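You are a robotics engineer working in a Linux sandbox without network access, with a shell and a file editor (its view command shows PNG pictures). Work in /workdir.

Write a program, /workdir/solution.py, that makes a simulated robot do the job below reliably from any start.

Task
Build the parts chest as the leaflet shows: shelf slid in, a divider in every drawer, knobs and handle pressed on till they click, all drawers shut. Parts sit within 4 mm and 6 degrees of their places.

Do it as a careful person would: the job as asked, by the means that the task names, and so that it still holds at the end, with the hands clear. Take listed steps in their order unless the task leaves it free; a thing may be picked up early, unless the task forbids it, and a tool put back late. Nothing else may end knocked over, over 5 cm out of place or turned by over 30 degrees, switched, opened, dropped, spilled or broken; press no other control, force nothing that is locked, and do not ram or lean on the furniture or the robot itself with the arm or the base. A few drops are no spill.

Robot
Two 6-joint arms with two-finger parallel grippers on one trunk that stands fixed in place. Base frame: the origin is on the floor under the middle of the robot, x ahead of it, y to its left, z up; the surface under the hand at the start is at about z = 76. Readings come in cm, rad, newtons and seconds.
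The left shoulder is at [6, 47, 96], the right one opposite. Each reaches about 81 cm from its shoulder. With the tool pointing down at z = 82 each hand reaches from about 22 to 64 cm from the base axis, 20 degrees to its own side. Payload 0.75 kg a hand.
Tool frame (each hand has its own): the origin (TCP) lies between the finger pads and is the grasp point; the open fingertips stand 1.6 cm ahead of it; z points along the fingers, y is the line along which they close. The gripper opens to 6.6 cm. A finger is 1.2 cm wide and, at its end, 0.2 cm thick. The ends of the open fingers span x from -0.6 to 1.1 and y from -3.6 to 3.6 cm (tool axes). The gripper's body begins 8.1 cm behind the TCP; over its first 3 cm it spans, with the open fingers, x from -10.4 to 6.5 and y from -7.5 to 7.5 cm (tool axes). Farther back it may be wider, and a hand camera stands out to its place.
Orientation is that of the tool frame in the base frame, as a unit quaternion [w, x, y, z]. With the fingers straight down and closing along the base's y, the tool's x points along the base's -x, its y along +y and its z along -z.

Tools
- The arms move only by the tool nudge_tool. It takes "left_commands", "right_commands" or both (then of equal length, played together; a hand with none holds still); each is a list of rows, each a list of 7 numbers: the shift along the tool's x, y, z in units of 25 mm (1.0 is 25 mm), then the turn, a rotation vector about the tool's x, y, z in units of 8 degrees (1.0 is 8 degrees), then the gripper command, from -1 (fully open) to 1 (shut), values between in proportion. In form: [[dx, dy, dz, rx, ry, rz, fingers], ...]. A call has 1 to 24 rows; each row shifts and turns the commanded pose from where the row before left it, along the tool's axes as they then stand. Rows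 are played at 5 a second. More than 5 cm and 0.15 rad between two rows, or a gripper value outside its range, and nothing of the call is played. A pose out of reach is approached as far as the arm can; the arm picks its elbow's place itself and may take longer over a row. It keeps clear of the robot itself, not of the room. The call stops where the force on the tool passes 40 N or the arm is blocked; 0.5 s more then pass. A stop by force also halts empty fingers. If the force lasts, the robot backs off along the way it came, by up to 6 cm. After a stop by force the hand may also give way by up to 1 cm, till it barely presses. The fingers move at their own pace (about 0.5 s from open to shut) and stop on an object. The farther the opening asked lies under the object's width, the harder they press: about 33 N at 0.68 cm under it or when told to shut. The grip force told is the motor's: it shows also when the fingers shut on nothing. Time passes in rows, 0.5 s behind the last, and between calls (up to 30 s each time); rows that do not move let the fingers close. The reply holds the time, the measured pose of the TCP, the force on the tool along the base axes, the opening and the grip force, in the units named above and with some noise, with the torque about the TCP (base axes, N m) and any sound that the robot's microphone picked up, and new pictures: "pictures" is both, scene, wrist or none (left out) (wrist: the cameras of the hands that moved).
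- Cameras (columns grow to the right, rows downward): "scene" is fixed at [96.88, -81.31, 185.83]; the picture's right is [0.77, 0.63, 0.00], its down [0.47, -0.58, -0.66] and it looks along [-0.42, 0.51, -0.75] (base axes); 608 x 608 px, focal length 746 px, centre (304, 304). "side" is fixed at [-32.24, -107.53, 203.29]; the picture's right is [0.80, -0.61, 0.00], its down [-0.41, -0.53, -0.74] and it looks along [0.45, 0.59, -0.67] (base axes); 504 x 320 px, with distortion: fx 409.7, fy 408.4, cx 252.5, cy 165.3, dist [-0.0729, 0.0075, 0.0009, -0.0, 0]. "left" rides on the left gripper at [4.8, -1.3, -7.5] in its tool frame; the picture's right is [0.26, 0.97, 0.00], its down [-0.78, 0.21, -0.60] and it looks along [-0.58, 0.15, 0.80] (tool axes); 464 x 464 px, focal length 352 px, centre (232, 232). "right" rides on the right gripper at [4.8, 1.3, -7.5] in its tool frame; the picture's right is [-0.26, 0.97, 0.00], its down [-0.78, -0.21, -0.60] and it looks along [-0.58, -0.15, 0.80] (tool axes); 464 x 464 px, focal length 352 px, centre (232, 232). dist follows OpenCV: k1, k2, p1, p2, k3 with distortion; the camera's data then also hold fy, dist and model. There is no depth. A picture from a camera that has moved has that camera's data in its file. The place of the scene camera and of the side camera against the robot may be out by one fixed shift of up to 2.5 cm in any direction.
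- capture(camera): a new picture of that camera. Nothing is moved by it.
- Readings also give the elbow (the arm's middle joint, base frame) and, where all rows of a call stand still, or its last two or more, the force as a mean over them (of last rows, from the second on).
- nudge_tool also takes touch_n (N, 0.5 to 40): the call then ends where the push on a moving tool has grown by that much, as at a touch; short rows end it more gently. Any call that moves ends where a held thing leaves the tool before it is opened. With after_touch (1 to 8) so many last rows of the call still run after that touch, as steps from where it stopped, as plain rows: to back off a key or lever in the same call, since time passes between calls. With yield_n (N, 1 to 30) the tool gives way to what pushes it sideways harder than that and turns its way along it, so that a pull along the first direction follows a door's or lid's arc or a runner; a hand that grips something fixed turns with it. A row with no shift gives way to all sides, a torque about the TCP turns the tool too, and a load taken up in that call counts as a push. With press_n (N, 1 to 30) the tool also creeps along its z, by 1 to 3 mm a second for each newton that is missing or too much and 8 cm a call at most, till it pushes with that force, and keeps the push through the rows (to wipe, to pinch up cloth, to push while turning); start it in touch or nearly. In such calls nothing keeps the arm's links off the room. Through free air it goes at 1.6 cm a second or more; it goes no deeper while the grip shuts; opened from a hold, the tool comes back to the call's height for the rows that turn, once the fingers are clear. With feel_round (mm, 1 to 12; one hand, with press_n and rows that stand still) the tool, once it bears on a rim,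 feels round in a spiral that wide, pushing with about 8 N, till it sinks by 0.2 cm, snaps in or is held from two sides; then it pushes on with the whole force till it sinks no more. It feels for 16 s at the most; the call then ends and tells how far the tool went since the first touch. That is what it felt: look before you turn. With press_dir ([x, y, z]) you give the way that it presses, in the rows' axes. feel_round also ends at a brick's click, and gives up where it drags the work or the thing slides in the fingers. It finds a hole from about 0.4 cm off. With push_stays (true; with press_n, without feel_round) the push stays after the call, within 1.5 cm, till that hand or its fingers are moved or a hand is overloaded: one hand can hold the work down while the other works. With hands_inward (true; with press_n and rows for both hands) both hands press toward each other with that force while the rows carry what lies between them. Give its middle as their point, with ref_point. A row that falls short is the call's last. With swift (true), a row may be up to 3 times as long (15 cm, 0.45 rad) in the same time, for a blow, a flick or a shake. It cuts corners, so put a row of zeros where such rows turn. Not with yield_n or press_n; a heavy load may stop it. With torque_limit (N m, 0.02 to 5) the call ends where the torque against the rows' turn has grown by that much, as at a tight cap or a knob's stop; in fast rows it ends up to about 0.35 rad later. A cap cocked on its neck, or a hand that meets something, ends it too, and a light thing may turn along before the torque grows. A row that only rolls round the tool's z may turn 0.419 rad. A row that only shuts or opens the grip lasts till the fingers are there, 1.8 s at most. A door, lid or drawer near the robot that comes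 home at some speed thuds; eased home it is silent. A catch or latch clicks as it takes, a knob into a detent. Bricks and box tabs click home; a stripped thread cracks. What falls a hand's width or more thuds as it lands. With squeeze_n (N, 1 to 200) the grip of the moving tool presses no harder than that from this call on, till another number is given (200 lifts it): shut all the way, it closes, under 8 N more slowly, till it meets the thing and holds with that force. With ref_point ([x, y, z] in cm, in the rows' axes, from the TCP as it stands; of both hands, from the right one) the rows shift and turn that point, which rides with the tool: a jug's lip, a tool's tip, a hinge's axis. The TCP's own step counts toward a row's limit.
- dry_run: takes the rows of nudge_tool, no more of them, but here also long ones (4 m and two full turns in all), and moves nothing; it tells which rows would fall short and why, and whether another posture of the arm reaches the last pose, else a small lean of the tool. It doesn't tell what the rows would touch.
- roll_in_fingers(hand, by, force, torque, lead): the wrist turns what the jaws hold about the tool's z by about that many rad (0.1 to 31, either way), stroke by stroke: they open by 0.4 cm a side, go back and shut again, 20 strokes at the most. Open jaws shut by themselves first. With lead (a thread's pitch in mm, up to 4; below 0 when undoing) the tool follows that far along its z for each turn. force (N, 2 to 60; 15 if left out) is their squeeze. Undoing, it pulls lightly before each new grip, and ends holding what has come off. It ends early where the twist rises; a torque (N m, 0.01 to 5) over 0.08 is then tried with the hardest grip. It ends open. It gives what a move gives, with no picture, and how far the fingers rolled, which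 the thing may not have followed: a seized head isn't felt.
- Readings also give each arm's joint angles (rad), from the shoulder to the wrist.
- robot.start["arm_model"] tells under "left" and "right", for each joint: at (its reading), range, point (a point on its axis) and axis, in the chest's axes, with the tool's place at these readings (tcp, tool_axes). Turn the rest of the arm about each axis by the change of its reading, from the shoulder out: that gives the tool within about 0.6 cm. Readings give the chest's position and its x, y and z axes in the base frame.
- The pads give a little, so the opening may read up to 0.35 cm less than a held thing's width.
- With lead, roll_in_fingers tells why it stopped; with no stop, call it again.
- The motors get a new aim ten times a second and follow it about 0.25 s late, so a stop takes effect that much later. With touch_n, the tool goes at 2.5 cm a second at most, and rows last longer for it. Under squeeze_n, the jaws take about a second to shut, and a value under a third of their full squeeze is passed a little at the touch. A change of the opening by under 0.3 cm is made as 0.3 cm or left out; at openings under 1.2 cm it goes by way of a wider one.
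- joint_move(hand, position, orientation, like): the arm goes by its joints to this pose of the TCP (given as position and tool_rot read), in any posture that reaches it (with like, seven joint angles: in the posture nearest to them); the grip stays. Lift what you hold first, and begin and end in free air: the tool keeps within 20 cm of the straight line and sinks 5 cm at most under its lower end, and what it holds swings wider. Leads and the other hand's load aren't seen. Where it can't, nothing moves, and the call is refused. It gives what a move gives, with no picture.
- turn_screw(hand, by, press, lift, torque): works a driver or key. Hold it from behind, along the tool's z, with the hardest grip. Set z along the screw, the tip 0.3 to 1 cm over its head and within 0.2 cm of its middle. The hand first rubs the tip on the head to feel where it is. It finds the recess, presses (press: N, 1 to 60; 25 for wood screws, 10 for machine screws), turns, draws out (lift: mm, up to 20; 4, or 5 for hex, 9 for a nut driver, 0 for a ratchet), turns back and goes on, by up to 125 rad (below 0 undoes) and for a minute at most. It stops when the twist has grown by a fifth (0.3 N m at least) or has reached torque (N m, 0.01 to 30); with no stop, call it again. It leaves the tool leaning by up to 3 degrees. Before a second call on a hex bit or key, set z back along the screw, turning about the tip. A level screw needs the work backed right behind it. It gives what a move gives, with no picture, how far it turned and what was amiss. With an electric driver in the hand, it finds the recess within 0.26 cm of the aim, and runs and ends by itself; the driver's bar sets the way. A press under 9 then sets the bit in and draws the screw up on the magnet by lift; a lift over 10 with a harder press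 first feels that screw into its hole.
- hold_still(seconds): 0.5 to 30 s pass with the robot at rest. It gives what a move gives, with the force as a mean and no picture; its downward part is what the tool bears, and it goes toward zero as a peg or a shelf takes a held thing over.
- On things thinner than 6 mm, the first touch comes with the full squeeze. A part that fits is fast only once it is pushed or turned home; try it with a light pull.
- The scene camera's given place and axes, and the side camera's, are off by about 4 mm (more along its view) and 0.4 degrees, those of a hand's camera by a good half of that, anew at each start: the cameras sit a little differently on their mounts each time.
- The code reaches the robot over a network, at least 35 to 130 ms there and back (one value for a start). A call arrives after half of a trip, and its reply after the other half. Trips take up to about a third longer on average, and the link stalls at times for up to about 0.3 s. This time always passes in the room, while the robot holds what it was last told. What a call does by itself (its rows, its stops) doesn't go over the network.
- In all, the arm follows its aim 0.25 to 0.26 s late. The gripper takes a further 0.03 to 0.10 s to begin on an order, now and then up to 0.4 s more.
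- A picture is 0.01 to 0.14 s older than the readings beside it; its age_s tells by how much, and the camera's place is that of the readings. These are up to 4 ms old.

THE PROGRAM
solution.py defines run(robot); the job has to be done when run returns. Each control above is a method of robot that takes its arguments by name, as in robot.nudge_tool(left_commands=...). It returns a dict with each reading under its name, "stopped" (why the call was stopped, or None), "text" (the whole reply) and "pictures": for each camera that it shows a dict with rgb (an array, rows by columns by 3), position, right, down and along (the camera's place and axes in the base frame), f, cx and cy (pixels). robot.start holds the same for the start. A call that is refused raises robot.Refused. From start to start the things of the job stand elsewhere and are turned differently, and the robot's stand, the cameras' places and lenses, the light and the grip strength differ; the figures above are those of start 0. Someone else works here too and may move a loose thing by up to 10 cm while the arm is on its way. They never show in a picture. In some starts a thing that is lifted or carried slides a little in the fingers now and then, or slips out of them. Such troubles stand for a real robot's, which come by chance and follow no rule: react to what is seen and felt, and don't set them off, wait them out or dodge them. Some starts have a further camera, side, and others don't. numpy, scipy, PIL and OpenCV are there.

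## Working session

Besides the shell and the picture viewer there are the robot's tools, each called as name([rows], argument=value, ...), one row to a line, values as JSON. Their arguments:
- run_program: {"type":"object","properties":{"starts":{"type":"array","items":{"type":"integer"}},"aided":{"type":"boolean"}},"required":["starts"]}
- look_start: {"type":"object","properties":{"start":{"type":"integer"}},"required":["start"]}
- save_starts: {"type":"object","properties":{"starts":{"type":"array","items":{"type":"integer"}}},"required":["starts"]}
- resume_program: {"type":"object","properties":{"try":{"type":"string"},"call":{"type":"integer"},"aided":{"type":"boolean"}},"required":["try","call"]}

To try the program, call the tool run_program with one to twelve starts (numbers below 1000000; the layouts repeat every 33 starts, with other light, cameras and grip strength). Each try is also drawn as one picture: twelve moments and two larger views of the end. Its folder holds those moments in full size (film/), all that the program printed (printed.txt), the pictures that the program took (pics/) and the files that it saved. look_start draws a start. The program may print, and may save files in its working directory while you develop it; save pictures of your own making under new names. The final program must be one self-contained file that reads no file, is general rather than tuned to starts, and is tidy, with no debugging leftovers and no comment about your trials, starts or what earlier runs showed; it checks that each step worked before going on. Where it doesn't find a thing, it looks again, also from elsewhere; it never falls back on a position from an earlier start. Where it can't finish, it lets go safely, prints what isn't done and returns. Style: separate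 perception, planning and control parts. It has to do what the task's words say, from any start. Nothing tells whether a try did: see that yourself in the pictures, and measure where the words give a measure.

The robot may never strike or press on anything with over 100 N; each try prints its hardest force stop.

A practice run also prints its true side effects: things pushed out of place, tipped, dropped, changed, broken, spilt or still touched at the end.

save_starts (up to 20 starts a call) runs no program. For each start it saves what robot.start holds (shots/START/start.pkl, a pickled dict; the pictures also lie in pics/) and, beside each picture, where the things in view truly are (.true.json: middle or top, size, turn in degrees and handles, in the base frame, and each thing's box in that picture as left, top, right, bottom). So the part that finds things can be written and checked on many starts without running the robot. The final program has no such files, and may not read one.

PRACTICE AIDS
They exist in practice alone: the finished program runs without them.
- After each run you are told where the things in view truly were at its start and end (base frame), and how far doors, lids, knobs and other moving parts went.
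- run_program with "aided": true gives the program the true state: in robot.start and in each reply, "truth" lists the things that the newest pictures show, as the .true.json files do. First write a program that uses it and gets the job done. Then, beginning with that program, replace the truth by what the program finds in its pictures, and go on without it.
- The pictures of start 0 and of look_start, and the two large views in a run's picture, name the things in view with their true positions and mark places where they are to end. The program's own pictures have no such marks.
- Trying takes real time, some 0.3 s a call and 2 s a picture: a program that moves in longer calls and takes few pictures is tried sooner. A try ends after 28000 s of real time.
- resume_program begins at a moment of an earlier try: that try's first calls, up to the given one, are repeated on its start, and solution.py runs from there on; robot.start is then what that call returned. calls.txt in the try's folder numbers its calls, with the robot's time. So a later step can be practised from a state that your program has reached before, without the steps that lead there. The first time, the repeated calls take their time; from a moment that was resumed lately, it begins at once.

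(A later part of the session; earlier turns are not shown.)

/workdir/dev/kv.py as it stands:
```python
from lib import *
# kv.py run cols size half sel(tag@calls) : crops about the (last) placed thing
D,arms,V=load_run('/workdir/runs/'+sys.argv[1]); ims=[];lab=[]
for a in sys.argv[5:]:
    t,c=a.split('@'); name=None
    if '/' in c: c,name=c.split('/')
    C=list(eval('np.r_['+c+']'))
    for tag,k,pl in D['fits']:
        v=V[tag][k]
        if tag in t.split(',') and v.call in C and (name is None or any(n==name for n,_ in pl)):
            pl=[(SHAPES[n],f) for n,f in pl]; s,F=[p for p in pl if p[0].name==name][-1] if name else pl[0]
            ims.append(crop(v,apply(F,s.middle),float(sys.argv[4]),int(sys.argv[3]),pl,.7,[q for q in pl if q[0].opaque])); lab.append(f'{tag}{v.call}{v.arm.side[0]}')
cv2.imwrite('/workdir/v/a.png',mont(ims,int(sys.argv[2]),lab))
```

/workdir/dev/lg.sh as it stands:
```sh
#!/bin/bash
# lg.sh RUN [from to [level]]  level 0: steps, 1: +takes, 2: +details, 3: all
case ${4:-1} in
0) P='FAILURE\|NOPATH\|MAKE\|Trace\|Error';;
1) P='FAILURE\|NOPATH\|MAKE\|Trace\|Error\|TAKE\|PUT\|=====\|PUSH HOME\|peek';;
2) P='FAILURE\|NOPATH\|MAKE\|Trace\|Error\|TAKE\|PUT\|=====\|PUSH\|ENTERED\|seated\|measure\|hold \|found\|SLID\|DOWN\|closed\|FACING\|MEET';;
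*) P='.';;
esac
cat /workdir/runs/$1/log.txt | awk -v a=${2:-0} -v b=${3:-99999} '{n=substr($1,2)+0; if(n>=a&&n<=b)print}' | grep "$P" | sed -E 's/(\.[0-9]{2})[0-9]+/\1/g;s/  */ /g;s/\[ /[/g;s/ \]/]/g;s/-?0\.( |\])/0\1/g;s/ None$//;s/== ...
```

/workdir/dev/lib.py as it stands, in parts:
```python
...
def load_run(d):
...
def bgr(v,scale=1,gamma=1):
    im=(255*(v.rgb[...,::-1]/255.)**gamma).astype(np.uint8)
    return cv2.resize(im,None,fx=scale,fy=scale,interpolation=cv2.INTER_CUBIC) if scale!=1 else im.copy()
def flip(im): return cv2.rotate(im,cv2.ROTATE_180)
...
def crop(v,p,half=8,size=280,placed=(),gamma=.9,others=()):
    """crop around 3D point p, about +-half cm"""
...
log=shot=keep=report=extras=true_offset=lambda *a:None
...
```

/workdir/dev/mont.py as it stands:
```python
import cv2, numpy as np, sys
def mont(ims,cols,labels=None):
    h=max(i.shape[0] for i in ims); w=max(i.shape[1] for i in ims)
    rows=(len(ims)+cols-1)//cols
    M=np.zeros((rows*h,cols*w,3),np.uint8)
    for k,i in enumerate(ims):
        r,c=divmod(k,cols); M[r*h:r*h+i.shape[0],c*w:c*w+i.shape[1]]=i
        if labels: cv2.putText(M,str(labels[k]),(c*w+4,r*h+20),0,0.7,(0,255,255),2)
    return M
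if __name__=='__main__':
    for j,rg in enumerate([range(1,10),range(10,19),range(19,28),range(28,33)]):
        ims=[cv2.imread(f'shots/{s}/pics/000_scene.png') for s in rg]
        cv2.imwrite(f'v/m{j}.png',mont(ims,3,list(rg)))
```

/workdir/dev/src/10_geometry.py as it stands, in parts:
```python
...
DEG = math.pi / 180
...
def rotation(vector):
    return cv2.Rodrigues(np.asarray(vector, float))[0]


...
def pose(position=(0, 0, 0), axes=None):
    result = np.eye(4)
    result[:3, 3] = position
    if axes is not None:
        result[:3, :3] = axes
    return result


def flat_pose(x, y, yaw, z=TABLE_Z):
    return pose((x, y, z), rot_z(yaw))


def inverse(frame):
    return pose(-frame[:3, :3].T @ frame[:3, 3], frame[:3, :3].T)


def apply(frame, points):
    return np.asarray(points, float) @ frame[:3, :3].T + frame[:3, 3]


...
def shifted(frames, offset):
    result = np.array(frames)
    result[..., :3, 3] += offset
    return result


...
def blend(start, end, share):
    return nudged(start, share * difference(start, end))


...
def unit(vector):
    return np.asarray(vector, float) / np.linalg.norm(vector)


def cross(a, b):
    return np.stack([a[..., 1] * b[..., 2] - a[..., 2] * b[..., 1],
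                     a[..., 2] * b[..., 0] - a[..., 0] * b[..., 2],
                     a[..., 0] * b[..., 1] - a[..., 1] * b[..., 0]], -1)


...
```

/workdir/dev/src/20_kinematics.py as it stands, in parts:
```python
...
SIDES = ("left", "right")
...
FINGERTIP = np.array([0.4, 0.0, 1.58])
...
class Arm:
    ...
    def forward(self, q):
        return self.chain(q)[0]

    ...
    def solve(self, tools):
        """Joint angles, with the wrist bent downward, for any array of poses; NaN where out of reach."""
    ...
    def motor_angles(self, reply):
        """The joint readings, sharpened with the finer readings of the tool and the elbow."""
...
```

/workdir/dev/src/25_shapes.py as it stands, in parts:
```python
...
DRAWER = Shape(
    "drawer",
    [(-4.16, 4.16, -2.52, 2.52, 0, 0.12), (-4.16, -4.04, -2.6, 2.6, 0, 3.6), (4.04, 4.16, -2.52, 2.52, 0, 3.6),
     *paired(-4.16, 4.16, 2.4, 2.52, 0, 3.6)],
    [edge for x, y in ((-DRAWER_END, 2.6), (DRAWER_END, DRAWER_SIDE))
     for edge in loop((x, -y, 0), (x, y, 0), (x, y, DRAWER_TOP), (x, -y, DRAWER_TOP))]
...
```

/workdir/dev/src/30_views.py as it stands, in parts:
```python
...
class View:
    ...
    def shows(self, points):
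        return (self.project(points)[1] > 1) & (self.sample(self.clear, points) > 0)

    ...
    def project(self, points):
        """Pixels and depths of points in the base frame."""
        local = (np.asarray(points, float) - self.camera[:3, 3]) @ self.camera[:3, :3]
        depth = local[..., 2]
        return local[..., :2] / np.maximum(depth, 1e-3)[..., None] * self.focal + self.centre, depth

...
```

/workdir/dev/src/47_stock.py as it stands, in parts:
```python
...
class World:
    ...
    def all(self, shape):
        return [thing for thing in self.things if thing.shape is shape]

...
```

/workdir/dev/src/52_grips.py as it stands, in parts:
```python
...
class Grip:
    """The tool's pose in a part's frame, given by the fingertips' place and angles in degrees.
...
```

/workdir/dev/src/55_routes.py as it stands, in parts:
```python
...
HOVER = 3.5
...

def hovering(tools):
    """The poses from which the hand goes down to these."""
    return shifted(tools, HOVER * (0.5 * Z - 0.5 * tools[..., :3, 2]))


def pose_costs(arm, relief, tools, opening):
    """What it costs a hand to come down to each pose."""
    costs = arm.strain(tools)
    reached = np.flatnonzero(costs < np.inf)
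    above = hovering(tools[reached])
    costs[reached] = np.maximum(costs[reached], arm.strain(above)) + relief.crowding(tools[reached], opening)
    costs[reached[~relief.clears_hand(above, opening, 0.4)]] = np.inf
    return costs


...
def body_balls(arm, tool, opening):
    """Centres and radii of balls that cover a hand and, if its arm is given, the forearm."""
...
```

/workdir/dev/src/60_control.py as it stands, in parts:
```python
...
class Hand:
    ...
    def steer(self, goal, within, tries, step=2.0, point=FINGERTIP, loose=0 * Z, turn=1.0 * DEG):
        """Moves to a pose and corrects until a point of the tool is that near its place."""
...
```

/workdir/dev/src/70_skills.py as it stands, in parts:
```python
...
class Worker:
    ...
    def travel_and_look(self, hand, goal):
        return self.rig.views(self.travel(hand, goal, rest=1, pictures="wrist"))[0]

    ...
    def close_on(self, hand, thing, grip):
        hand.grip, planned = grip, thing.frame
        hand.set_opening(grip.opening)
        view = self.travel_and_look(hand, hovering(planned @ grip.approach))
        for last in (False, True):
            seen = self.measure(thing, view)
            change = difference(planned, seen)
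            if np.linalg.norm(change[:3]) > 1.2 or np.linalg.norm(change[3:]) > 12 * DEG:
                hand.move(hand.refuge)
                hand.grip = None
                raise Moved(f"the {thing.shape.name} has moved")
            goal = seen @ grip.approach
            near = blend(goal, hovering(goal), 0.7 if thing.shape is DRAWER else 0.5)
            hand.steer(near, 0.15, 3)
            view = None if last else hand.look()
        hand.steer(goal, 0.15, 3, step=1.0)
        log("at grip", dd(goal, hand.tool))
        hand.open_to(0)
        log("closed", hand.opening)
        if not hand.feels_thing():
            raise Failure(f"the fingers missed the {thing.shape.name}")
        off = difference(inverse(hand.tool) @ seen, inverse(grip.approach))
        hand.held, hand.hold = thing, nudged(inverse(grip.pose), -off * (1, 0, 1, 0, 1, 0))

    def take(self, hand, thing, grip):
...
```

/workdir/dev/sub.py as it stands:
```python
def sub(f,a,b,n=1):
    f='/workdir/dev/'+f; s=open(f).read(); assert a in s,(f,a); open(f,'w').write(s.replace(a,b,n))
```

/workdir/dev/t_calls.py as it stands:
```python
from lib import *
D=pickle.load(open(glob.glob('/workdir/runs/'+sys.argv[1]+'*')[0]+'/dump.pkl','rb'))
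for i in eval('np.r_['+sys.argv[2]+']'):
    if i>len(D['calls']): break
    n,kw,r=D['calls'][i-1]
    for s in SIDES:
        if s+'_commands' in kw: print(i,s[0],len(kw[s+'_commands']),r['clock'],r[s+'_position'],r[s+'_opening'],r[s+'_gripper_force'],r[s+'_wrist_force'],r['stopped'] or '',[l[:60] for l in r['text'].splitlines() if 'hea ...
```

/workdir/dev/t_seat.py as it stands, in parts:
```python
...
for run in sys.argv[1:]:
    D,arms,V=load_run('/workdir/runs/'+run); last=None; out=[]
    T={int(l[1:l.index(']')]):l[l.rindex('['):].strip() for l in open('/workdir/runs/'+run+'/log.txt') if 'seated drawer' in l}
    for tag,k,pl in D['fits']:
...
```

View /workdir/v/a.png

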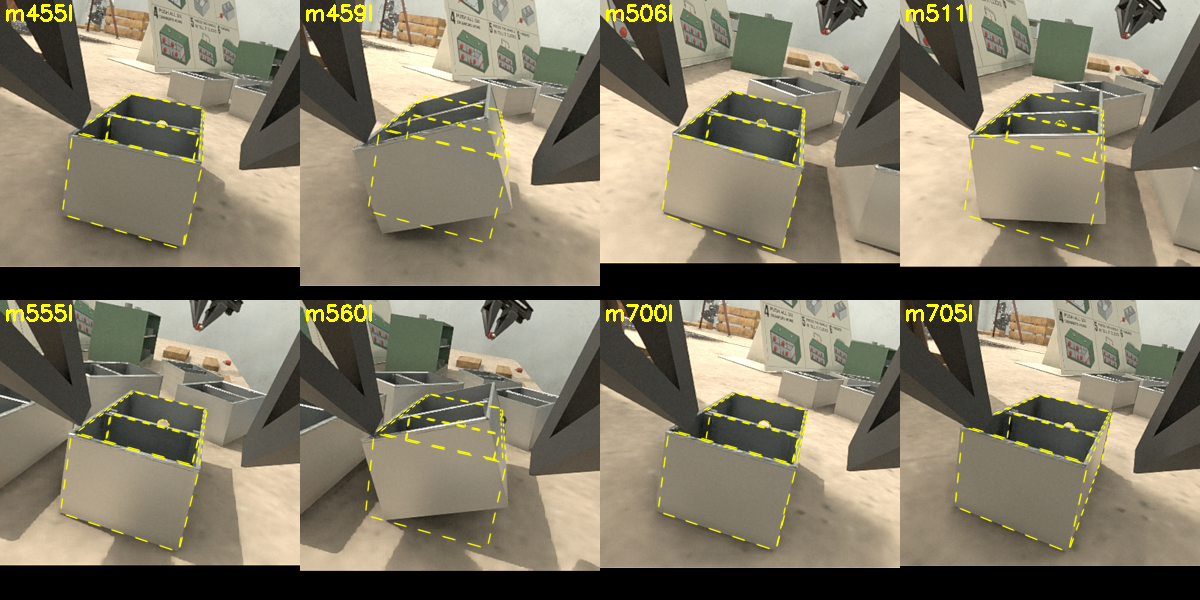

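```bash
cd /workdir/dev; cat > t_arr.py <<'E'
from lib import *
import re
for run in sys.argv[1:]:
    D,arms,V=load_run('/workdir/runs/'+run); E={'left':[], 'right':[]}
    M=[(v.call,v) for v in V['m']]
    for l in open('/workdir/runs/'+run+'/log.txt'):
        if ' TAKE ' in l:
            c=int(l[1:l.index(']')]); w=l.split(); name,side=w[2],w[3]
            if name not in('drawer','case','divider','knob'): continue
            n=[float(x) for x in re.findall(r'-?\d+\.?\d*(?:e-?\d+)?',l[l.index(side):])]
            g=Grip(n[:3],n[3],n[4],0,0,lean=n[5]); F=flat_pose(n[6],n[7],n[9]*DEG,n[8])
            v=[v for k,v in M if k>c][0]; G=hovering(F@g.approach)
            e=apply(v.tool,FINGERTIP)-apply(G,FINGERTIP); r=unit((G[:3,3]-v.arm.shoulder)*(1,1,0))
            if np.abs(e).max()<3: E[side].append([e@r,e@cross(Z,r),e[2]])
    for s in E: e=np.array(E[s]); print(run,s,len(e),'mean',e.mean(0),'sd',e.std(0),'min',e.min(0),'max',e.max(0))
E
python3 t_arr.py 022_start{4,27,1,10,15,11}
```

```text
022_start4 left 22 mean [-0.08  0.06 -0.16] sd [0.25 0.27 0.36] min [-0.8  -0.56 -0.8 ] max [0.39 0.56 0.67]
022_start4 right 15 mean [-0.2   0.44 -0.42] sd [0.29 0.34 0.39] min [-0.64 -0.31 -0.95] max [0.72 0.99 0.59]
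022_start27 left 28 mean [-0.07 -0.1  -0.07] sd [0.32 0.31 0.36] min [-0.74 -0.84 -0.64] max [0.47 0.54 0.81]
022_start27 right 17 mean [-0.24  0.57 -0.47] sd [0.3  0.31 0.41] min [-0.67  0.05 -1.27] max [0.53 1.13 0.3 ]
022_start1 left 22 mean [ 0.13 -0.08 -0.01] sd [0.27 0.34 0.33] min [-0.47 -0.66 -0.59] max [0.62 0.44 0.56]
022_start1 right 16 mean [-0.24  0.24 -0.41] sd [0.18 0.22 0.36] min [-0.57 -0.09 -0.96] max [0.05 0.56 0.46]
022_start10 left 30 mean [-0.04 -0.21 -0.17] sd [0.28 0.33 0.51] min [-0.66 -0.91 -1.13] max [0.74 0.29 0.96]
022_start10 right 22 mean [-0.25  0.26 -0.59] sd [0.31 0.23 0.28] min [-1.06 -0.29 -1.2 ] max [ 0.33  0.7  -0.12]
022_start15 left 22 mean [ 0.05 -0.17 -0.08] sd [0.24 0.28 0.44] min [-0.49 -0.78 -0.76] max [0.48 0.19 0.76]
022_start15 right 17 mean [-0.09  0.39 -0.36] sd [0.24 0.32 0.32] min [-0.57 -0.17 -1.07] max [0.23 0.99 0.2 ]
022_start11 left 28 mean [-0.15 -0.23 -0.16] sd [0.38 0.35 0.31] min [-1.15 -1.05 -0.69] max [0.54 0.35 0.65]
022_start11 right 22 mean [-0.27  0.71 -0.49] sd [0.3  0.39 0.33] min [-1.19 -0.19 -1.19] max [0.29 1.3  0.21]
```

```bash
cd /workdir/dev; python3 - <<'E'
from sub import sub
sub('src/55_routes.py','''def hovering(tools):
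    """The poses from which the hand goes down to these."""
    return shifted(tools, HOVER * (0.5 * Z - 0.5 * tools[..., :3, 2]))''','''def hovering(tools, height=HOVER):
    """The poses from which the hand goes down to these."""
    return shifted(tools, height * (0.5 * Z - 0.5 * tools[..., :3, 2]))''')
sub('src/70_skills.py','''        view = self.travel_and_look(hand, hovering(planned @ grip.approach))''','''        over = clearing_height(thing, grip)
        view = self.travel_and_look(hand, hovering(planned @ grip.approach, over + 1.7))''')
sub('src/70_skills.py','''            near = blend(goal, hovering(goal), 0.7 if thing.shape is DRAWER else 0.5)
            hand.steer(near, 0.15, 3)''','''            hand.steer(hovering(goal, over), 0.15, 3)''')
sub('src/55_routes.py','''def pose_costs(''','''def clearing_height(thing, grip):
    """The height of hovering at which the fingertips are just above the thing that they are to take."""
    return 3.8 if thing.shape is DRAWER and grip.width > 1 else 1.9


def pose_costs(''')
E
grep -n "blend" src/*; W=150 ./lg.sh 022_start1 0 1003 1 | grep -v "knob right\|PUT knob\|divider" | tail -42;  W=150 ./lg.sh 022_start1 1020 1027 3
```

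```text
src/10_geometry.py:94:def blend(start, end, share):
374 TAKE drawer left [0.5 0 1.4] 0 20 0.0 [44.22 2.45 76.01 -28.33 0.11]
381 PUT drawer [51.9 48. 76. 120 0]
387 TAKE drawer left [-2.6 0 1.4] 0 25 0.0 [58.9 11.64 76. 0.49 0]
395 PUT drawer [43.9 2. 76. -30 0]
431 TAKE drawer left [0.5 0 1.4] 0 20 0.0 [44.09 2.36 76.03 -28.86 0.12]
441 PUT drawer [41.9 54. 76. 90 0]
447 TAKE drawer left [-2.6 0 1.4] 0 42 0.0 [59.47 3.59 76. -6.92 0]
454 PUT drawer [43.9 6. 76. 0 0]
509 = fitting a knob cpu38 w478
523 TAKE drawer left [2.6 0 1.4] 180 42 0.0 [42.1 53.81 76. 89.79 0]
574 PUT drawer [41.9 54. 76. 90 0]
579 = fitting a knob cpu41 w541
594 TAKE drawer left [2.6 0 1.4] 180 42 0.0 [44.03 17.89 76. -150.22 0]
634 PUT drawer [41.9 18. 76. -150 0]
640 = fitting a knob cpu43 w599
654 TAKE drawer left [2.6 0 1.4] 180 42 0.0 [43.97 41.81 76. 90.14 0]
693 PUT drawer [53.9 28. 76. 90 0]
698 = fitting a knob cpu46 w654
725 TAKE drawer left [2.6 0 1.4] 180 42 0.0 [45.86 30 76. 90.52 0]
767 PUT drawer [41.9 30 76. 90 0]
772 = fitting a knob cpu48 w726
797 TAKE drawer left [2.6 0 1.4] 180 42 0.0 [52.02 47.83 76. 120.14 0]
834 PUT drawer [49.9 40 76. 90 0]
839 = fitting a knob cpu51 w778
839 TAKE drawer left [0 0 1.4] 180 0 0.0 [44.09 6.33 76.02 0.86 0.05]
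848 PUT drawer [43.9 8. 76. 180 0]
882 TAKE drawer left [2.6 0 1.4] 180 42 0.0 [43.97 7.93 76. 179.91 0]
917 PUT drawer [49.9 54. 76. 90 0]
922 = fitting a drawer cpu54 w841
922 TAKE case right [0 -4. 10.19] 90 35 0.0 [57.4 -12.79 76.06 -9.34 0.24]
930 PUT case [53.9 4. 76. -60 0]
935 = pushing a shelf home cpu55 w852
935 PUSH HOME shelf left 0 36 0.0 0.07
937 = fitting a drawer cpu55 w855
937 TAKE drawer left [-2.6 0 1.4] 0 25 0.0 [41.81 53.89 76. 89.79 0]
967 = pushing a drawer home cpu56 w876
967 PUSH HOME drawer left 0 36 0.0 1.99
975 PUSH HOME drawer left 0 36 0.0 1.56
981 PUSH HOME drawer left 0 36 0.0 1.79
988 PUSH HOME drawer left 0 36 0.0 1.95
995 PUSH HOME drawer left 0 36 0.0 2.06
1002 FAILURE the drawer does not go home push_home cpu57 w892
1025 confirm leaflet [-0.02 -0.03 -0.01 -0.02 0 0.05] 0.96 89
1025 confirm case [0.28 -0.01 0 0.01 -0.01 1.76] 0.97 458
1025 confirm long strip [0.01 0 0 0 0 -0.03] 0.98 244
1025 confirm rack [-0.09 0.26 0 0 0 -0.1] 0.98 302
1025 confirm short strip [0 0 0 0 0 0] 0.99 153
1025 confirm drawer [-0.4 0.86 0 0 0 4.63] 0.32 454
1025 confirm drawer [0.17 0.05 0 0 0 0.14] 0.95 469
1025 confirm drawer [0.06 0.06 0 0 0 0.86] 0.98 239
1025 confirm drawer [0.25 -0.06 0 0 0 0.08] 0.92 486
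1025 confirm handle [0 0.09 0 0.11 0 -0.01] 0.79 149
1025 confirm rest [0.08 -0.08 0 0 0 2.1] 0.93 128
1025 confirm drawer [0.21 0.02 0 0 0 0.39] 0.97 477
1025 found drawer [79.26 -61.62 76. 89.87 0] [7.26 87.74 0 0 0 -119.88]
1027 = pushing a drawer home cpu59 w921
1027 PUSH HOME drawer left 0 36 0.0 2.15
```

```bash
cd /workdir/dev; cat > pv.py <<'E'
from lib import *
# pv.py run cols size half x,y,z from to : crops of all views that show a point
D,arms,V=load_run('/workdir/runs/'+sys.argv[1]); p=np.array(eval(sys.argv[5]),float); a,b=int(sys.argv[6]),int(sys.argv[7])
W={(v.call,v.arm.side):v for L in V.values() for v in L if a<=v.call<=b}
S=[]
for k,v in sorted(W.items()):
    px,d=v.project(p)
    if d>5 and (px>15).all() and (px<450).all(): S.append(v)
n=int(sys.argv[8]) if len(sys.argv)>8 else 24
S=[S[i] for i in sorted(set(np.linspace(0,len(S)-1,n).round().astype(int)))]
cv2.imwrite('/workdir/v/a.png',mont([crop(v,p,float(sys.argv[4]),int(sys.argv[3])) for v in S],int(sys.argv[2]),[f'{v.call}{v.arm.side[0]}' for v in S]))
E
python3 pv.py 022_start1 6 190 10 42,18,78 636 1000
```

```text
(no output)
```

View /workdir/v/a.png

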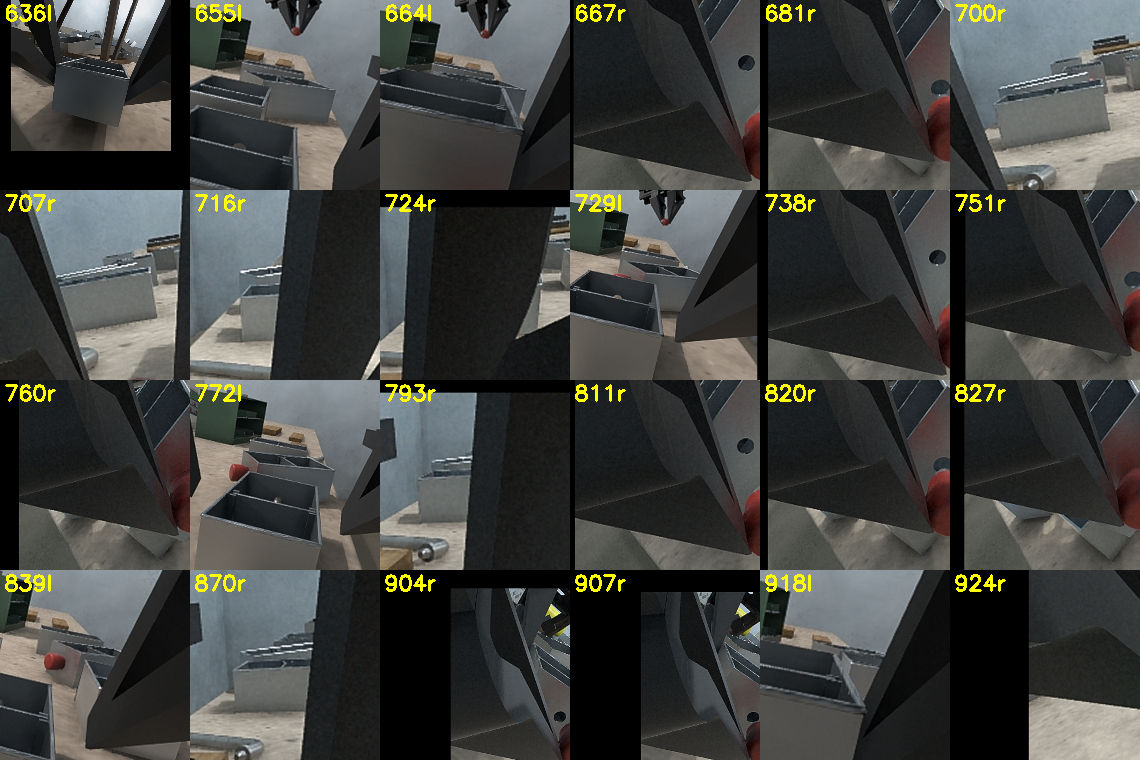

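```bash
cd /workdir/dev; python3 pv.py 022_start1 6 190 12 42,17,78 840 1016 18; W=150 ./lg.sh 022_start1 839 925 2 | grep -v "PUSH\|knob"
```

```text
839 measure drawer [49.78 39.98 75.95 89.82 0.11] [0 0.03 -0.05 0.07 -0.08 -0.13] 0.89 102
839 TAKE drawer left [0 0 1.4] 180 0 0.0 [44.09 6.33 76.02 0.86 0.05]
840 measure drawer [44.03 6.25 76.08 1.11 0.15] [-0.06 -0.08 0.06 -0.08 -0.18 0.24] 0.87 92
845 measure drawer [44.03 6.25 76.07 1.14 0.09] [0 0 0.06 -0.06 -0.13 0.03] 0.82 90
847 closed 5.1
848 hold drawer [0.01 -0.01 -0.06 0.1 0.62 -0.36] 0.68 95 6
848 PUT drawer [43.9 8. 76. 180 0]
850 hold drawer [-0.02 0 -0.02 -0.4 -0.02 0.26] 0.71 95 6
854 measure drawer [43.97 7.93 76.03 179.91 0.13] [-0.02 0 0.03 -0.05 0.12 -0.23] 0.83 91
864 closed 1.56
879 closed 1.56
880 MEET [44.9 8. 80.5 75. 0] [0 0 0 -45. 0 0]
882 TAKE drawer left [2.6 0 1.4] 180 42 0.0 [43.97 7.93 76. 179.91 0]
883 measure drawer [44.07 7.81 76.04 179.46 0.1] [-0.1 0.12 0.04 0.1 0 -0.46] 0.92 89
887 measure drawer [44.17 7.85 76.03 -179.7 0.05] [-0.1 -0.04 0.03 0.02 0.04 0.84] 0.94 87
891 closed 5.1
892 hold drawer [-0.23 -0.03 -0.02 -0.15 0.28 0.73] 0.86 81 1
894 hold drawer [0.17 -0.04 0.02 0.06 -0.48 0.3] 0.87 81 1
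910 ENTERED 0.59 of 0.6 [0.04 0]
917 PUT drawer [49.9 54. 76. 90 0]
918 hold drawer [-0.05 0.03 -0.03 0.32 -0.21 0.2] 0.87 81 1
922 measure drawer [49.93 53.75 75.94 90.14 0.15] [-0.05 -0.03 -0.06 0.01 -0.15 0.26] 0.88 96
922 = fitting a drawer cpu54 w841
922 TAKE case right [0 -4. 10.19] 90 35 0.0 [57.4 -12.79 76.06 -9.34 0.24]
924 measure case [57.28 -12.91 75.94 -9.16 0.29] [-0.1 -0.14 -0.12 -0.07 0.14 0.18] 0.84 57
```

View /workdir/v/a.png

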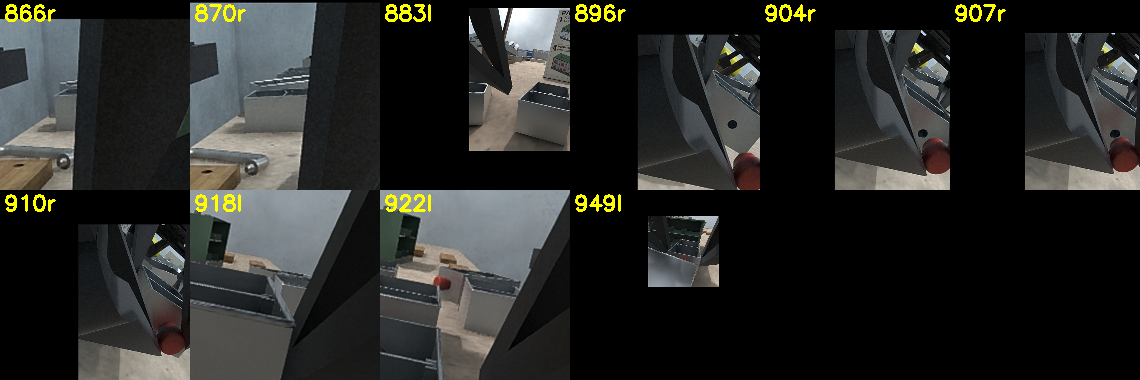

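```bash
cd /workdir/dev; cat src/50*; sed -n 1,125p src/20*
```

```text
# ---------------------------------------------------------------------------
# Planning: what is in the way
# ---------------------------------------------------------------------------


class Relief:
    """The height of all that stands on the bench, on a grid."""

    CELL, CORNER, SIZE = 0.2, np.array([26.0, -80.0]), (310, 780)

    def __init__(self, world, *without):
        self.heights = np.maximum(self.patches(world.clutter, 60, 15), self.patches(world.blind, 2 * KNOB_RADIUS, 3))
        slabs = []
        for shape, frame in world.placed(*without):
            boxes = zip(shape.centres, shape.halves)
            if shape is LEAFLET:
                boxes = [((4, 0, z), (4, 21, 1)) for z in range(1, 31, 2)]
            elif shape is DRAWER:
                boxes = [(shape.middle, shape.high - shape.middle)]
            for centre, half in boxes:
                corners = apply(frame, centre + half * np.array(list(itertools.product((-1, 1), repeat=3))))
                slabs.append((corners[:, 2].max() - TABLE_Z, corners[:, :2]))
        standing = np.zeros_like(self.heights)
        for height, outline in sorted(slabs, key=lambda slab: slab[0]):
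            cells = np.round((outline - self.CORNER) / self.CELL * 16).astype(np.int32)
            cv2.fillConvexPoly(standing, cv2.convexHull(cells), float(height), shift=4)
        self.heights = np.maximum(self.heights, standing)
        self.widened = {}

    def patches(self, places, height, size):
        heights = np.zeros(self.SIZE[::-1], np.float32)
        heights[tuple(self.cells(places)[::-1])] = height
        return cv2.dilate(heights, np.ones((size, size), np.uint8))

    def cells(self, points):
        return [np.clip((points[..., axis] - self.CORNER[axis]) / self.CELL + 0.5, 0, self.SIZE[axis] - 1)
                .astype(np.int32) for axis in (0, 1)]

    def under(self, points, reach):
        """The greatest height within a level distance of each point."""
        radius = round(reach / self.CELL)
        if radius not in self.widened:
            disc = cv2.getStructuringElement(cv2.MORPH_ELLIPSE, (2 * radius + 1,) * 2)
            self.widened[radius] = cv2.dilate(self.heights, disc)
        columns, rows = self.cells(points)
        return self.widened[radius][rows, columns]

    def clears(self, frames, points, margin, radius=0.0, floor=0.0):
        """For each frame, whether balls round these of its points keep a margin from the things.

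        From the bare bench they need only keep the distance floor.
        """
        points = apply_each(frames, points)
        heights = self.under(points, margin + radius)
        return np.all(points[..., 2] - radius - TABLE_Z >= np.where(heights > 0, heights + margin, floor), axis=1)

    def clears_hand(self, tools, opening, margin, floor=0.0):
        return (self.clears(tools, finger_points(round(opening, 1)), margin, floor=floor)
                & self.clears(tools, BALLS, 0.3 + margin, BALL_RADIUS, 0.5))

    def crowding(self, tools, opening):
        """A cost for the hand's nearness to things, infinite where it would touch them."""
        costs = np.where(self.clears_hand(tools, opening, 0.0), 4.0, np.inf)
        for margin, cost in ((0.4, 1.2), (1.0, 0.0)):
            fits = np.flatnonzero(costs < np.inf)
            costs[fits[self.clears_hand(tools[fits], opening, margin)]] = cost
        return costs
# ---------------------------------------------------------------------------
# Kinematics
# ---------------------------------------------------------------------------

SIDES = ("left", "right")
UPPER_ARM = np.array([5.955, 0.0, 30.0])
FOREARM = 30.0
HAND_LENGTH = 19.98
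JOINT_LOW = np.array([-3.0, -1.75, 0.36, -2.98, -1.78, -2.98])
JOINT_HIGH = np.array([3.0, 1.19, 3.0, 2.98, 2.14, 2.98])

# Sections of a finger from its tip back: z, least and most x, inner and outer y beyond half the opening
FINGER = np.array([(1.6, -0.1, 0.88, 0.0, 0.12), (-3.3, -1.85, 1.9, 0.5, 2.3), (-4.0, -2.15, 2.6, 0.55, 2.6),
                   (-4.7, -2.5, 2.9, 0.6, 2.8), (-5.7, -2.9, 2.8, 0.6, 2.8), (-7.7, -2.2, 2.2, 0.6, 2.8)])
FINGERTIP = np.array([0.4, 0.0, 1.58])
# Centres of the balls that cover the gripper's rail, cameras, motor and wrist
BALL_RADIUS = 1.5
BALLS = np.array([(x, y, -9.1) for x in (-2.4, 0.8) for y in np.linspace(-6.3, 6.3, 6)]
                 + [(x, side * y, z) for side in (1, -1) for x, y, z in (
                     (5.3, 1.5, -8.7), (3.2, 1.5, -9.5), (-5.5, 1.8, -10.9), (-8.0, 1.8, -10.9), (-10.6, 1.8, -10.9),
                     (-10.6, 1.8, -13.0), (-2.7, 1.8, -15.5), (0.7, 1.8, -12.5), (0.7, 1.8, -15.5),
                     (-2.3, 2.3, -20.0), (2.3, 2.3, -20.0))])


@functools.lru_cache
def finger_points(opening):
    """Points along the fingers' outer edges."""
    depths = np.array([1.6, 0.7, -0.4, -1.7, -3.3, -4.7, -6.2])
    low, high, _, outer = (np.interp(-depths, -FINGER[:, 0], column) for column in FINGER.T[1:])
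    return np.vstack([np.c_[x, side * (opening / 2 + outer), depths] for x in (low, high) for side in (1, -1)])


def finger_corners(section, opening, side):
    z, low, high, inner, outer = section
    return np.array([(x, side * (opening / 2 + y), z) for x in (low, high) for y in (inner, outer)])


class Arm:
    """One arm's chain, what calibration finds about it, and how often each grip has failed with it."""

    def __init__(self, side, start):
        self.side = side
        self.sign = 1.0 if side == "left" else -1.0
        shoulder = np.array(start["arm_model"][side]["point"][1], float)
        self.shoulder = np.round(shoulder + start["chest position"], 1)
        self.joint_signs = np.array([-self.sign, 1, 1, -self.sign, 1, -self.sign])
        along = unit([-0.577, 0.1527 * self.sign, 0.8024])
        right = unit(np.cross(along, Z) * self.sign) * self.sign
        self.nominal_mount = pose((4.77, -1.26 * self.sign, -7.505),
                                  np.c_[right, np.cross(along, right), along])
        self.set_calibration(np.zeros(12))
        self.bench_colour = np.ones(3)
        self.setbacks = collections.Counter()

    def set_calibration(self, values):
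        self.calibration = np.array(values, float)
        self.offsets = self.calibration[:6]
        self.mount = nudged(self.nominal_mount, self.calibration[6:])

    def chain(self, q):
        """The tool's pose, the joints' axes and a point on each axis."""
        base = rot_z(q[0])
        elbow = self.shoulder + base @ rot_y(q[1]) @ UPPER_ARM
        forearm = base @ rot_y(q[1] + q[2])
        wrist = elbow + forearm[:, 2] * FOREARM
        rolled = forearm @ rot_z(q[3])
        hand = rolled @ rot_y(q[4])
        axes = np.array([Z, base[:, 1], base[:, 1], forearm[:, 2], rolled[:, 1], hand[:, 2]])
        points = np.array([self.shoulder, self.shoulder, elbow, wrist, wrist, wrist])
        return pose(wrist + hand[:, 2] * HAND_LENGTH, hand @ rot_z(q[5])), axes, points

    def forward(self, q):
        return self.chain(q)[0]

    def jacobian(self, q, point=None):
        tool, axes, points = self.chain(q)
        point = tool[:3, 3] if point is None else point
        return np.vstack([cross(axes, point - points).T, axes.T])

    def solve(self, tools):
        """Joint angles, with the wrist bent downward, for any array of poses; NaN where out of reach."""
        wrist = tools[..., :3, 3] - HAND_LENGTH * tools[..., :3, 2] - self.shoulder
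        radius, height = np.hypot(wrist[..., 0], wrist[..., 1]), wrist[..., 2]
        upper, crank = math.hypot(UPPER_ARM[0], UPPER_ARM[2]), math.atan2(UPPER_ARM[0], UPPER_ARM[2])
        cosine = (radius ** 2 + height ** 2 - upper ** 2 - FOREARM ** 2) / (2 * upper * FOREARM)
        bend = np.arccos(np.where(np.abs(cosine) <= 1, cosine, np.nan))
        swing = np.arctan2(wrist[..., 1], wrist[..., 0])
        slope = np.arctan2(radius, height) - np.arctan2(FOREARM * np.sin(bend), upper + FOREARM * cosine) + bend
        outward = np.cos(swing)[..., None] * tools[..., 0, :3] + np.sin(swing)[..., None] * tools[..., 1, :3]
        across = np.cos(swing)[..., None] * tools[..., 1, :3] - np.sin(swing)[..., None] * tools[..., 0, :3]
        along = np.sin(slope)[..., None] * outward + np.cos(slope)[..., None] * tools[..., 2, :3]
        below = np.cos(slope) * outward[..., 2] - np.sin(slope) * tools[..., 2, 2]
        return np.stack([swing, slope - bend - crank, bend + crank, np.arctan2(across[..., 2], below),
                         np.arccos(np.clip(along[..., 2], -1, 1)), np.arctan2(along[..., 1], -along[..., 0])], -1)

    def room(self, q):
        """How far the joint that is nearest to a limit is from it."""
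        motors = q - self.offsets
        return np.nan_to_num(np.minimum(motors - JOINT_LOW, JOINT_HIGH - motors).min(-1), nan=-1)

    def strain(self, tools):
        """How awkward poses are: 0 when easy, some units near the limits and infinite beyond them."""
        q = self.solve(tools)
        room = self.room(q)
        awkward = (3 * ramp(room, 0.45, 0.08) + 6 * ramp(q[..., 2], 0.7, 0.44) + 3 * ramp(q[..., 4], 0.6, 0.2) ** 2
                   + 2 * ramp(np.abs(q[..., 3]), 1.0, 2.0))
        return np.where((room > 0.08) & (q[..., 4] > 0.2) & (np.abs(q[..., 3]) < 2.0), awkward, np.inf)

    def within_reach(self, tool, radius=59.2):
        """The pose, drawn level toward the shoulder if it is too far from it."""
        wrist = tool[:3, 3] - HAND_LENGTH * tool[:3, 2] - self.shoulder
        excess = math.hypot(wrist[0], wrist[1]) - math.sqrt(max(radius ** 2 - wrist[2] ** 2, 0))
        return shifted(tool, -max(excess, 0) * unit(wrist * (1, 1, 0)))

    def motor_angles(self, reply):
        """The joint readings, sharpened with the finer readings of the tool and the elbow."""
        q = np.array(reply[self.side + "_joint angles"], float)[[0, 1, 3, 4, 5, 6]] * self.joint_signs
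        tool, axes, points = self.chain(q)
        told = pose(reply[self.side + "_position"], quaternion_matrix(reply[self.side + "_tool_rot"]))
        elbow = np.zeros((3, 6))
        elbow[:, :2] = cross(axes[:2], points[2] - points[:2]).T
        rows = np.vstack([self.jacobian(q), elbow, np.eye(6)])
        misses = np.r_[difference(tool, told), reply[self.side + "_elbow"] - points[2], np.zeros(6)]
        weights = 1 / np.repeat([0.01, 0.001, 0.02, 0.0006, 0.0006], 3)
        return q + np.linalg.lstsq(rows * weights[:, None], misses * weights, rcond=None)[0]
```

```bash
cd /workdir/dev; cat > t_aud.py <<'E'
from lib import *
# t_aud.py run x,y,yaw from to : hand's clearance to a drawer standing there
D,arms,V=load_run('/workdir/runs/'+sys.argv[1]); x,y,yaw=eval(sys.argv[2]); F=flat_pose(x,y,yaw*DEG)
def gap(P,R):
    L=apply(inverse(F),P)-DRAWER.middle; return (np.linalg.norm(np.maximum(np.abs(L)-(DRAWER.high-DRAWER.middle),0),axis=1)-R)
for i in range(int(sys.argv[3]),int(sys.argv[4])):
    n,kw,r=D['calls'][i-1]
    for s in SIDES:
        if s+'_commands' not in kw: continue
        a=arms[s]; T=a.forward(a.motor_angles(r)); best=(9,)
        for j,row in list(enumerate(kw[s+'_commands']))[::-1]:
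            W=a.forward(a.solve(T)+a.offsets); c,R=body_balls(None,W,r[s+'_opening']); g=gap(c,R)
            if g.min()<best[0]: best=(g.min().round(2),j,apply(inverse(W),c[g.argmin()]).round(1),W[:3,3].round(1))
            T=T@inverse(pose(np.array(row[:3])*2.5,rotation(np.array(row[3:6])*8*DEG)))
        if best[0]<2: print(i,s,len(kw[s+'_commands']),*best)
E
python3 t_aud.py 022_start1 41.9,18,-150 836 1010
```

```text
883 left 15 1.93 14 [1.1 3.6 0.7] [39.5  8.3 81.5]
884 left 2 1.84 1 [ 1.3  4.1 -0.4] [40.   8.  80.9]
885 left 1 1.96 0 [ 1.3  4.1 -0.4] [40.2  7.9 81.1]
888 left 4 1.67 3 [ 1.6  4.7 -1.7] [40.7  7.8 78.8]
889 left 1 1.6 0 [ 1.3  4.1 -0.4] [40.7  8.  78.7]
890 left 1 1.65 0 [ 1.6  4.7 -1.7] [40.8  7.8 78.9]
948 left 4 1.43 2 [ 1.3  3.6 -0.4] [42.6 12.6 80.3]
949 left 1 1.43 0 [ 1.3  3.6 -0.4] [42.6 12.6 80.3]
950 left 3 1.66 0 [ 1.3  3.6 -0.4] [43.1 12.4 80.2]
```

```bash
cd /workdir/dev; W=150 ./lg.sh 022_start1 922 968 2 | grep -v "PUSH"; python3 t_calls.py 022_start1 927:931,945:952; python3 - <<'E'
from lib import *
D,arms,V=load_run('/workdir/runs/022_start1')
W={(v.call,v.arm.side):v for L in V.values() for v in L if 936<=v.call<=1012}
S=[v for k,v in sorted(W.items()) if v.call in(938,947,949) or v.call>1004][:3]+[v for k,v in sorted(W.items()) if v.call>1004 and v.shows(np.array([[43,17,78.]]))[0]][:3]
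cv2.imwrite('/workdir/v/a.png',mont([flip(cv2.resize(bgr(v),(380,380))) for v in S],3,[str(v.call) for v in S]))
E
```

```text
922 measure drawer [49.93 53.75 75.94 90.14 0.15] [-0.05 -0.03 -0.06 0.01 -0.15 0.26] 0.88 96
922 = fitting a drawer cpu54 w841
922 TAKE case right [0 -4. 10.19] 90 35 0.0 [57.4 -12.79 76.06 -9.34 0.24]
924 measure case [57.28 -12.91 75.94 -9.16 0.29] [-0.1 -0.14 -0.12 -0.07 0.14 0.18] 0.84 57
927 measure case [57.33 -12.83 75.93 -9.22 0.19] [0.04 0.09 -0.13 0.03 0.14 -0.07] 0.88 51
929 closed 1.36
930 hold case [-0.02 -0.19 -0.11 -1.35 -0.06 0.14] 0.86 41 1
930 PUT case [53.9 4. 76. -60 0]
931 hold case [0.08 -1.88 -0.79 -11.27 0.16 -1.29] 0.81 42 1
935 measure case [53.8 3.59 75.91 -62.24 0.07] [0.13 -0.31 -0.09 0 0.07 -2.35] 0.91 55
935 = pushing a shelf home cpu55 w852
937 measure case [53.81 3.31 76.02 -62.3 0.1] [0.25 -0.12 0.02 -0.04 -0.09 -0.07] 0.99 75
937 seated shelf [-0.07 0.12 0.07 0 0 -0.15] 0.96 54 [-0.09 0.14 0.02]
937 = fitting a drawer cpu55 w855
937 TAKE drawer left [-2.6 0 1.4] 0 25 0.0 [41.81 53.89 76. 89.79 0]
939 measure drawer [41.9 54.01 76.15 89.78 0.21] [0.13 -0.09 0.15 -0.13 -0.17 -0.01] 0.88 141
942 measure drawer [41.92 54.03 76.14 89.6 0.2] [0.01 -0.02 0.14 -0.15 -0.13 -0.17] 0.86 141
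945 closed 5.1
946 hold drawer [-0.07 0 -0.04 -0.27 0.95 0.44] 0.83 129 1
962 ENTERED 0.73 of 0.9 [0.02 -0.18]
965 SLID [-2.71 -0.08 0.17] -2.83
967 = pushing a drawer home cpu56 w876
968 measure case [54.02 3.11 76.03 -61.11 0.4] [0.11 0.04 0 0.09 0.09 -0.3] 0.96 146
968 seated drawer [-2.79 -0.1 0.22 0 0 -0.22] 0.9 98 [-2.4 -0.01 0.1]
927 l 1 1434.7 [37.56, -3.07, 80.26] 5.09 29.8 [0.8, -0.3, -2.5]  
928 l 5 1436.3 [38.6, -2.91, 80.47] 5.09 30.2 [-6.3, 12.0, -0.8]  
929 l 1 1437.1 [38.61, -2.91, 80.46] 5.09 29.9 [-6.2, 11.0, -0.7]  
930 l 3 1438.3 [37.69, -3.36, 80.34] 5.09 30.2 [-5.3, 14.1, -0.2]  
945 l 1 1450.3 [37.34, -2.88, 80.14] 5.09 30.0 [-4.6, 11.2, 0.7]  
946 l 1 1451.1 [37.34, -3.05, 80.18] 5.09 29.9 [2.6, -6.9, -3.7]  
947 l 5 1452.7 [37.9, -2.93, 80.38] 5.09 29.9 [-7.9, 11.1, 0.9]  
948 l 1 1453.4 [37.91, -2.93, 80.38] 5.09 29.8 [-7.4, 10.3, 0.8]  
949 l 3 1454.6 [37.39, -3.17, 80.32] 5.09 29.7 [-4.1, 11.2, 1.5]  
950 l 1 1455.4 [37.39, -3.18, 80.32] 5.09 30.3 [-3.6, 9.7, 1.3]  
951 l 1 1456.2 [37.19, -3.08, 80.03] 5.09 29.3 [5.8, -12.5, -3.6]  
```

View /workdir/v/a.png

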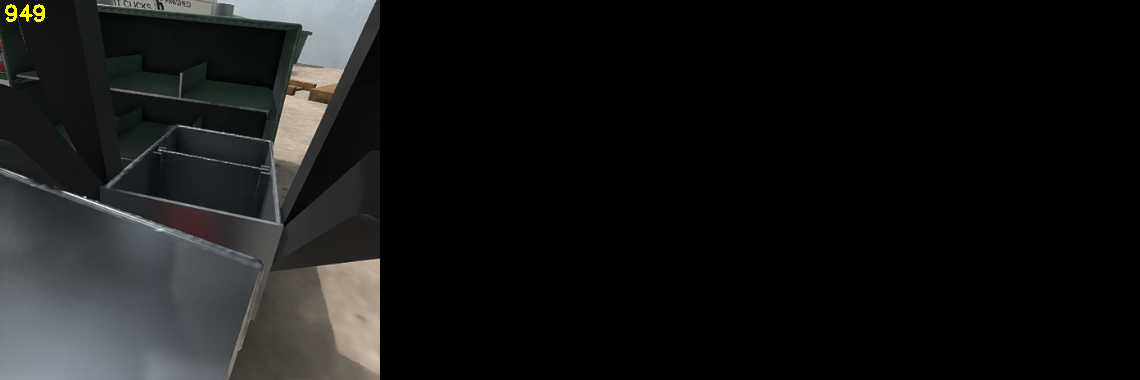

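```bash
cd /workdir/dev; sed -i "s#glob.glob('/workdir/runs/'+sys.argv\[1\]+'\*')\[0\]#sorted(glob.glob('/workdir/runs/'+sys.argv[1]+'*'))[0]#" t_calls.py; python3 - <<'E'
from sub import sub
sub('t_aud.py',"g=gap(c,R)\n","""g=gap(c,R)
            if 4.9<r[s+'_opening']<5.3:
                H=[(abs(V['h'][k].call-i),inverse(V['h'][k].tool)@pl[0][1]) for t,k,pl in D['fits'] if t=='h' and pl[0][0]=='drawer']
                P=apply(W@min(H,key=lambda e:e[0])[1],np.vstack([DRAWER.underside,[[-5.8,0,1]]])); c=np.vstack([c,P]); g=np.r_[g,gap(P,0)]
""")
E
python3 t_aud.py 022_start1 41.9,18,-150 640 950; python3 t_calls.py 022_start1 946:950; python3 kv.py 022_start1 3 380 9 m@640/drawer m@772/drawer m@922/drawer
```

```text
640 left 4 0.44 0 [-0.1 -3.2  1.6] [38.5 16.2 80.2]
736 left 13 1.07 3 [-3.9 -2.5  7.2] [45.8 26.8 83.8]
809 left 18 1.63 10 [-0.6 -2.5  4.3] [47.6 20.7 84.7]
849 left 24 1.93 19 [4.6 2.6 3.1] [44.1  7.9 80.3]
883 left 15 1.93 14 [1.1 3.6 0.7] [39.5  8.3 81.5]
884 left 2 1.84 1 [ 1.3  4.1 -0.4] [40.   8.  80.9]
885 left 1 1.96 0 [ 1.3  4.1 -0.4] [40.2  7.9 81.1]
888 left 4 1.67 3 [ 1.6  4.7 -1.7] [40.7  7.8 78.8]
889 left 1 1.6 0 [ 1.3  4.1 -0.4] [40.7  8.  78.7]
890 left 1 1.65 0 [ 1.6  4.7 -1.7] [40.8  7.8 78.9]
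948 left 4 0.0 3 [ 3.4 -0.   0.5] [42.6 12.6 80.3]
949 left 1 0.0 0 [ 3.4 -0.   0.5] [42.6 12.6 80.3]
946 l 4 1504.8 [40.97, 51.63, 81.11] 5.1 28.1 [3.0, -1.4, -5.5]  
947 l 24 1510.3 [38.8, 16.99, 87.92] 5.1 27.7 [-4.4, 3.5, -0.7]  
948 l 4 1511.7 [42.36, 13.25, 80.08] 5.1 28.1 [-5.6, 4.4, 2.6]  
949 l 1 1512.4 [42.36, 13.25, 80.06] 5.1 27.6 [-5.1, 3.0, 2.1]  
```

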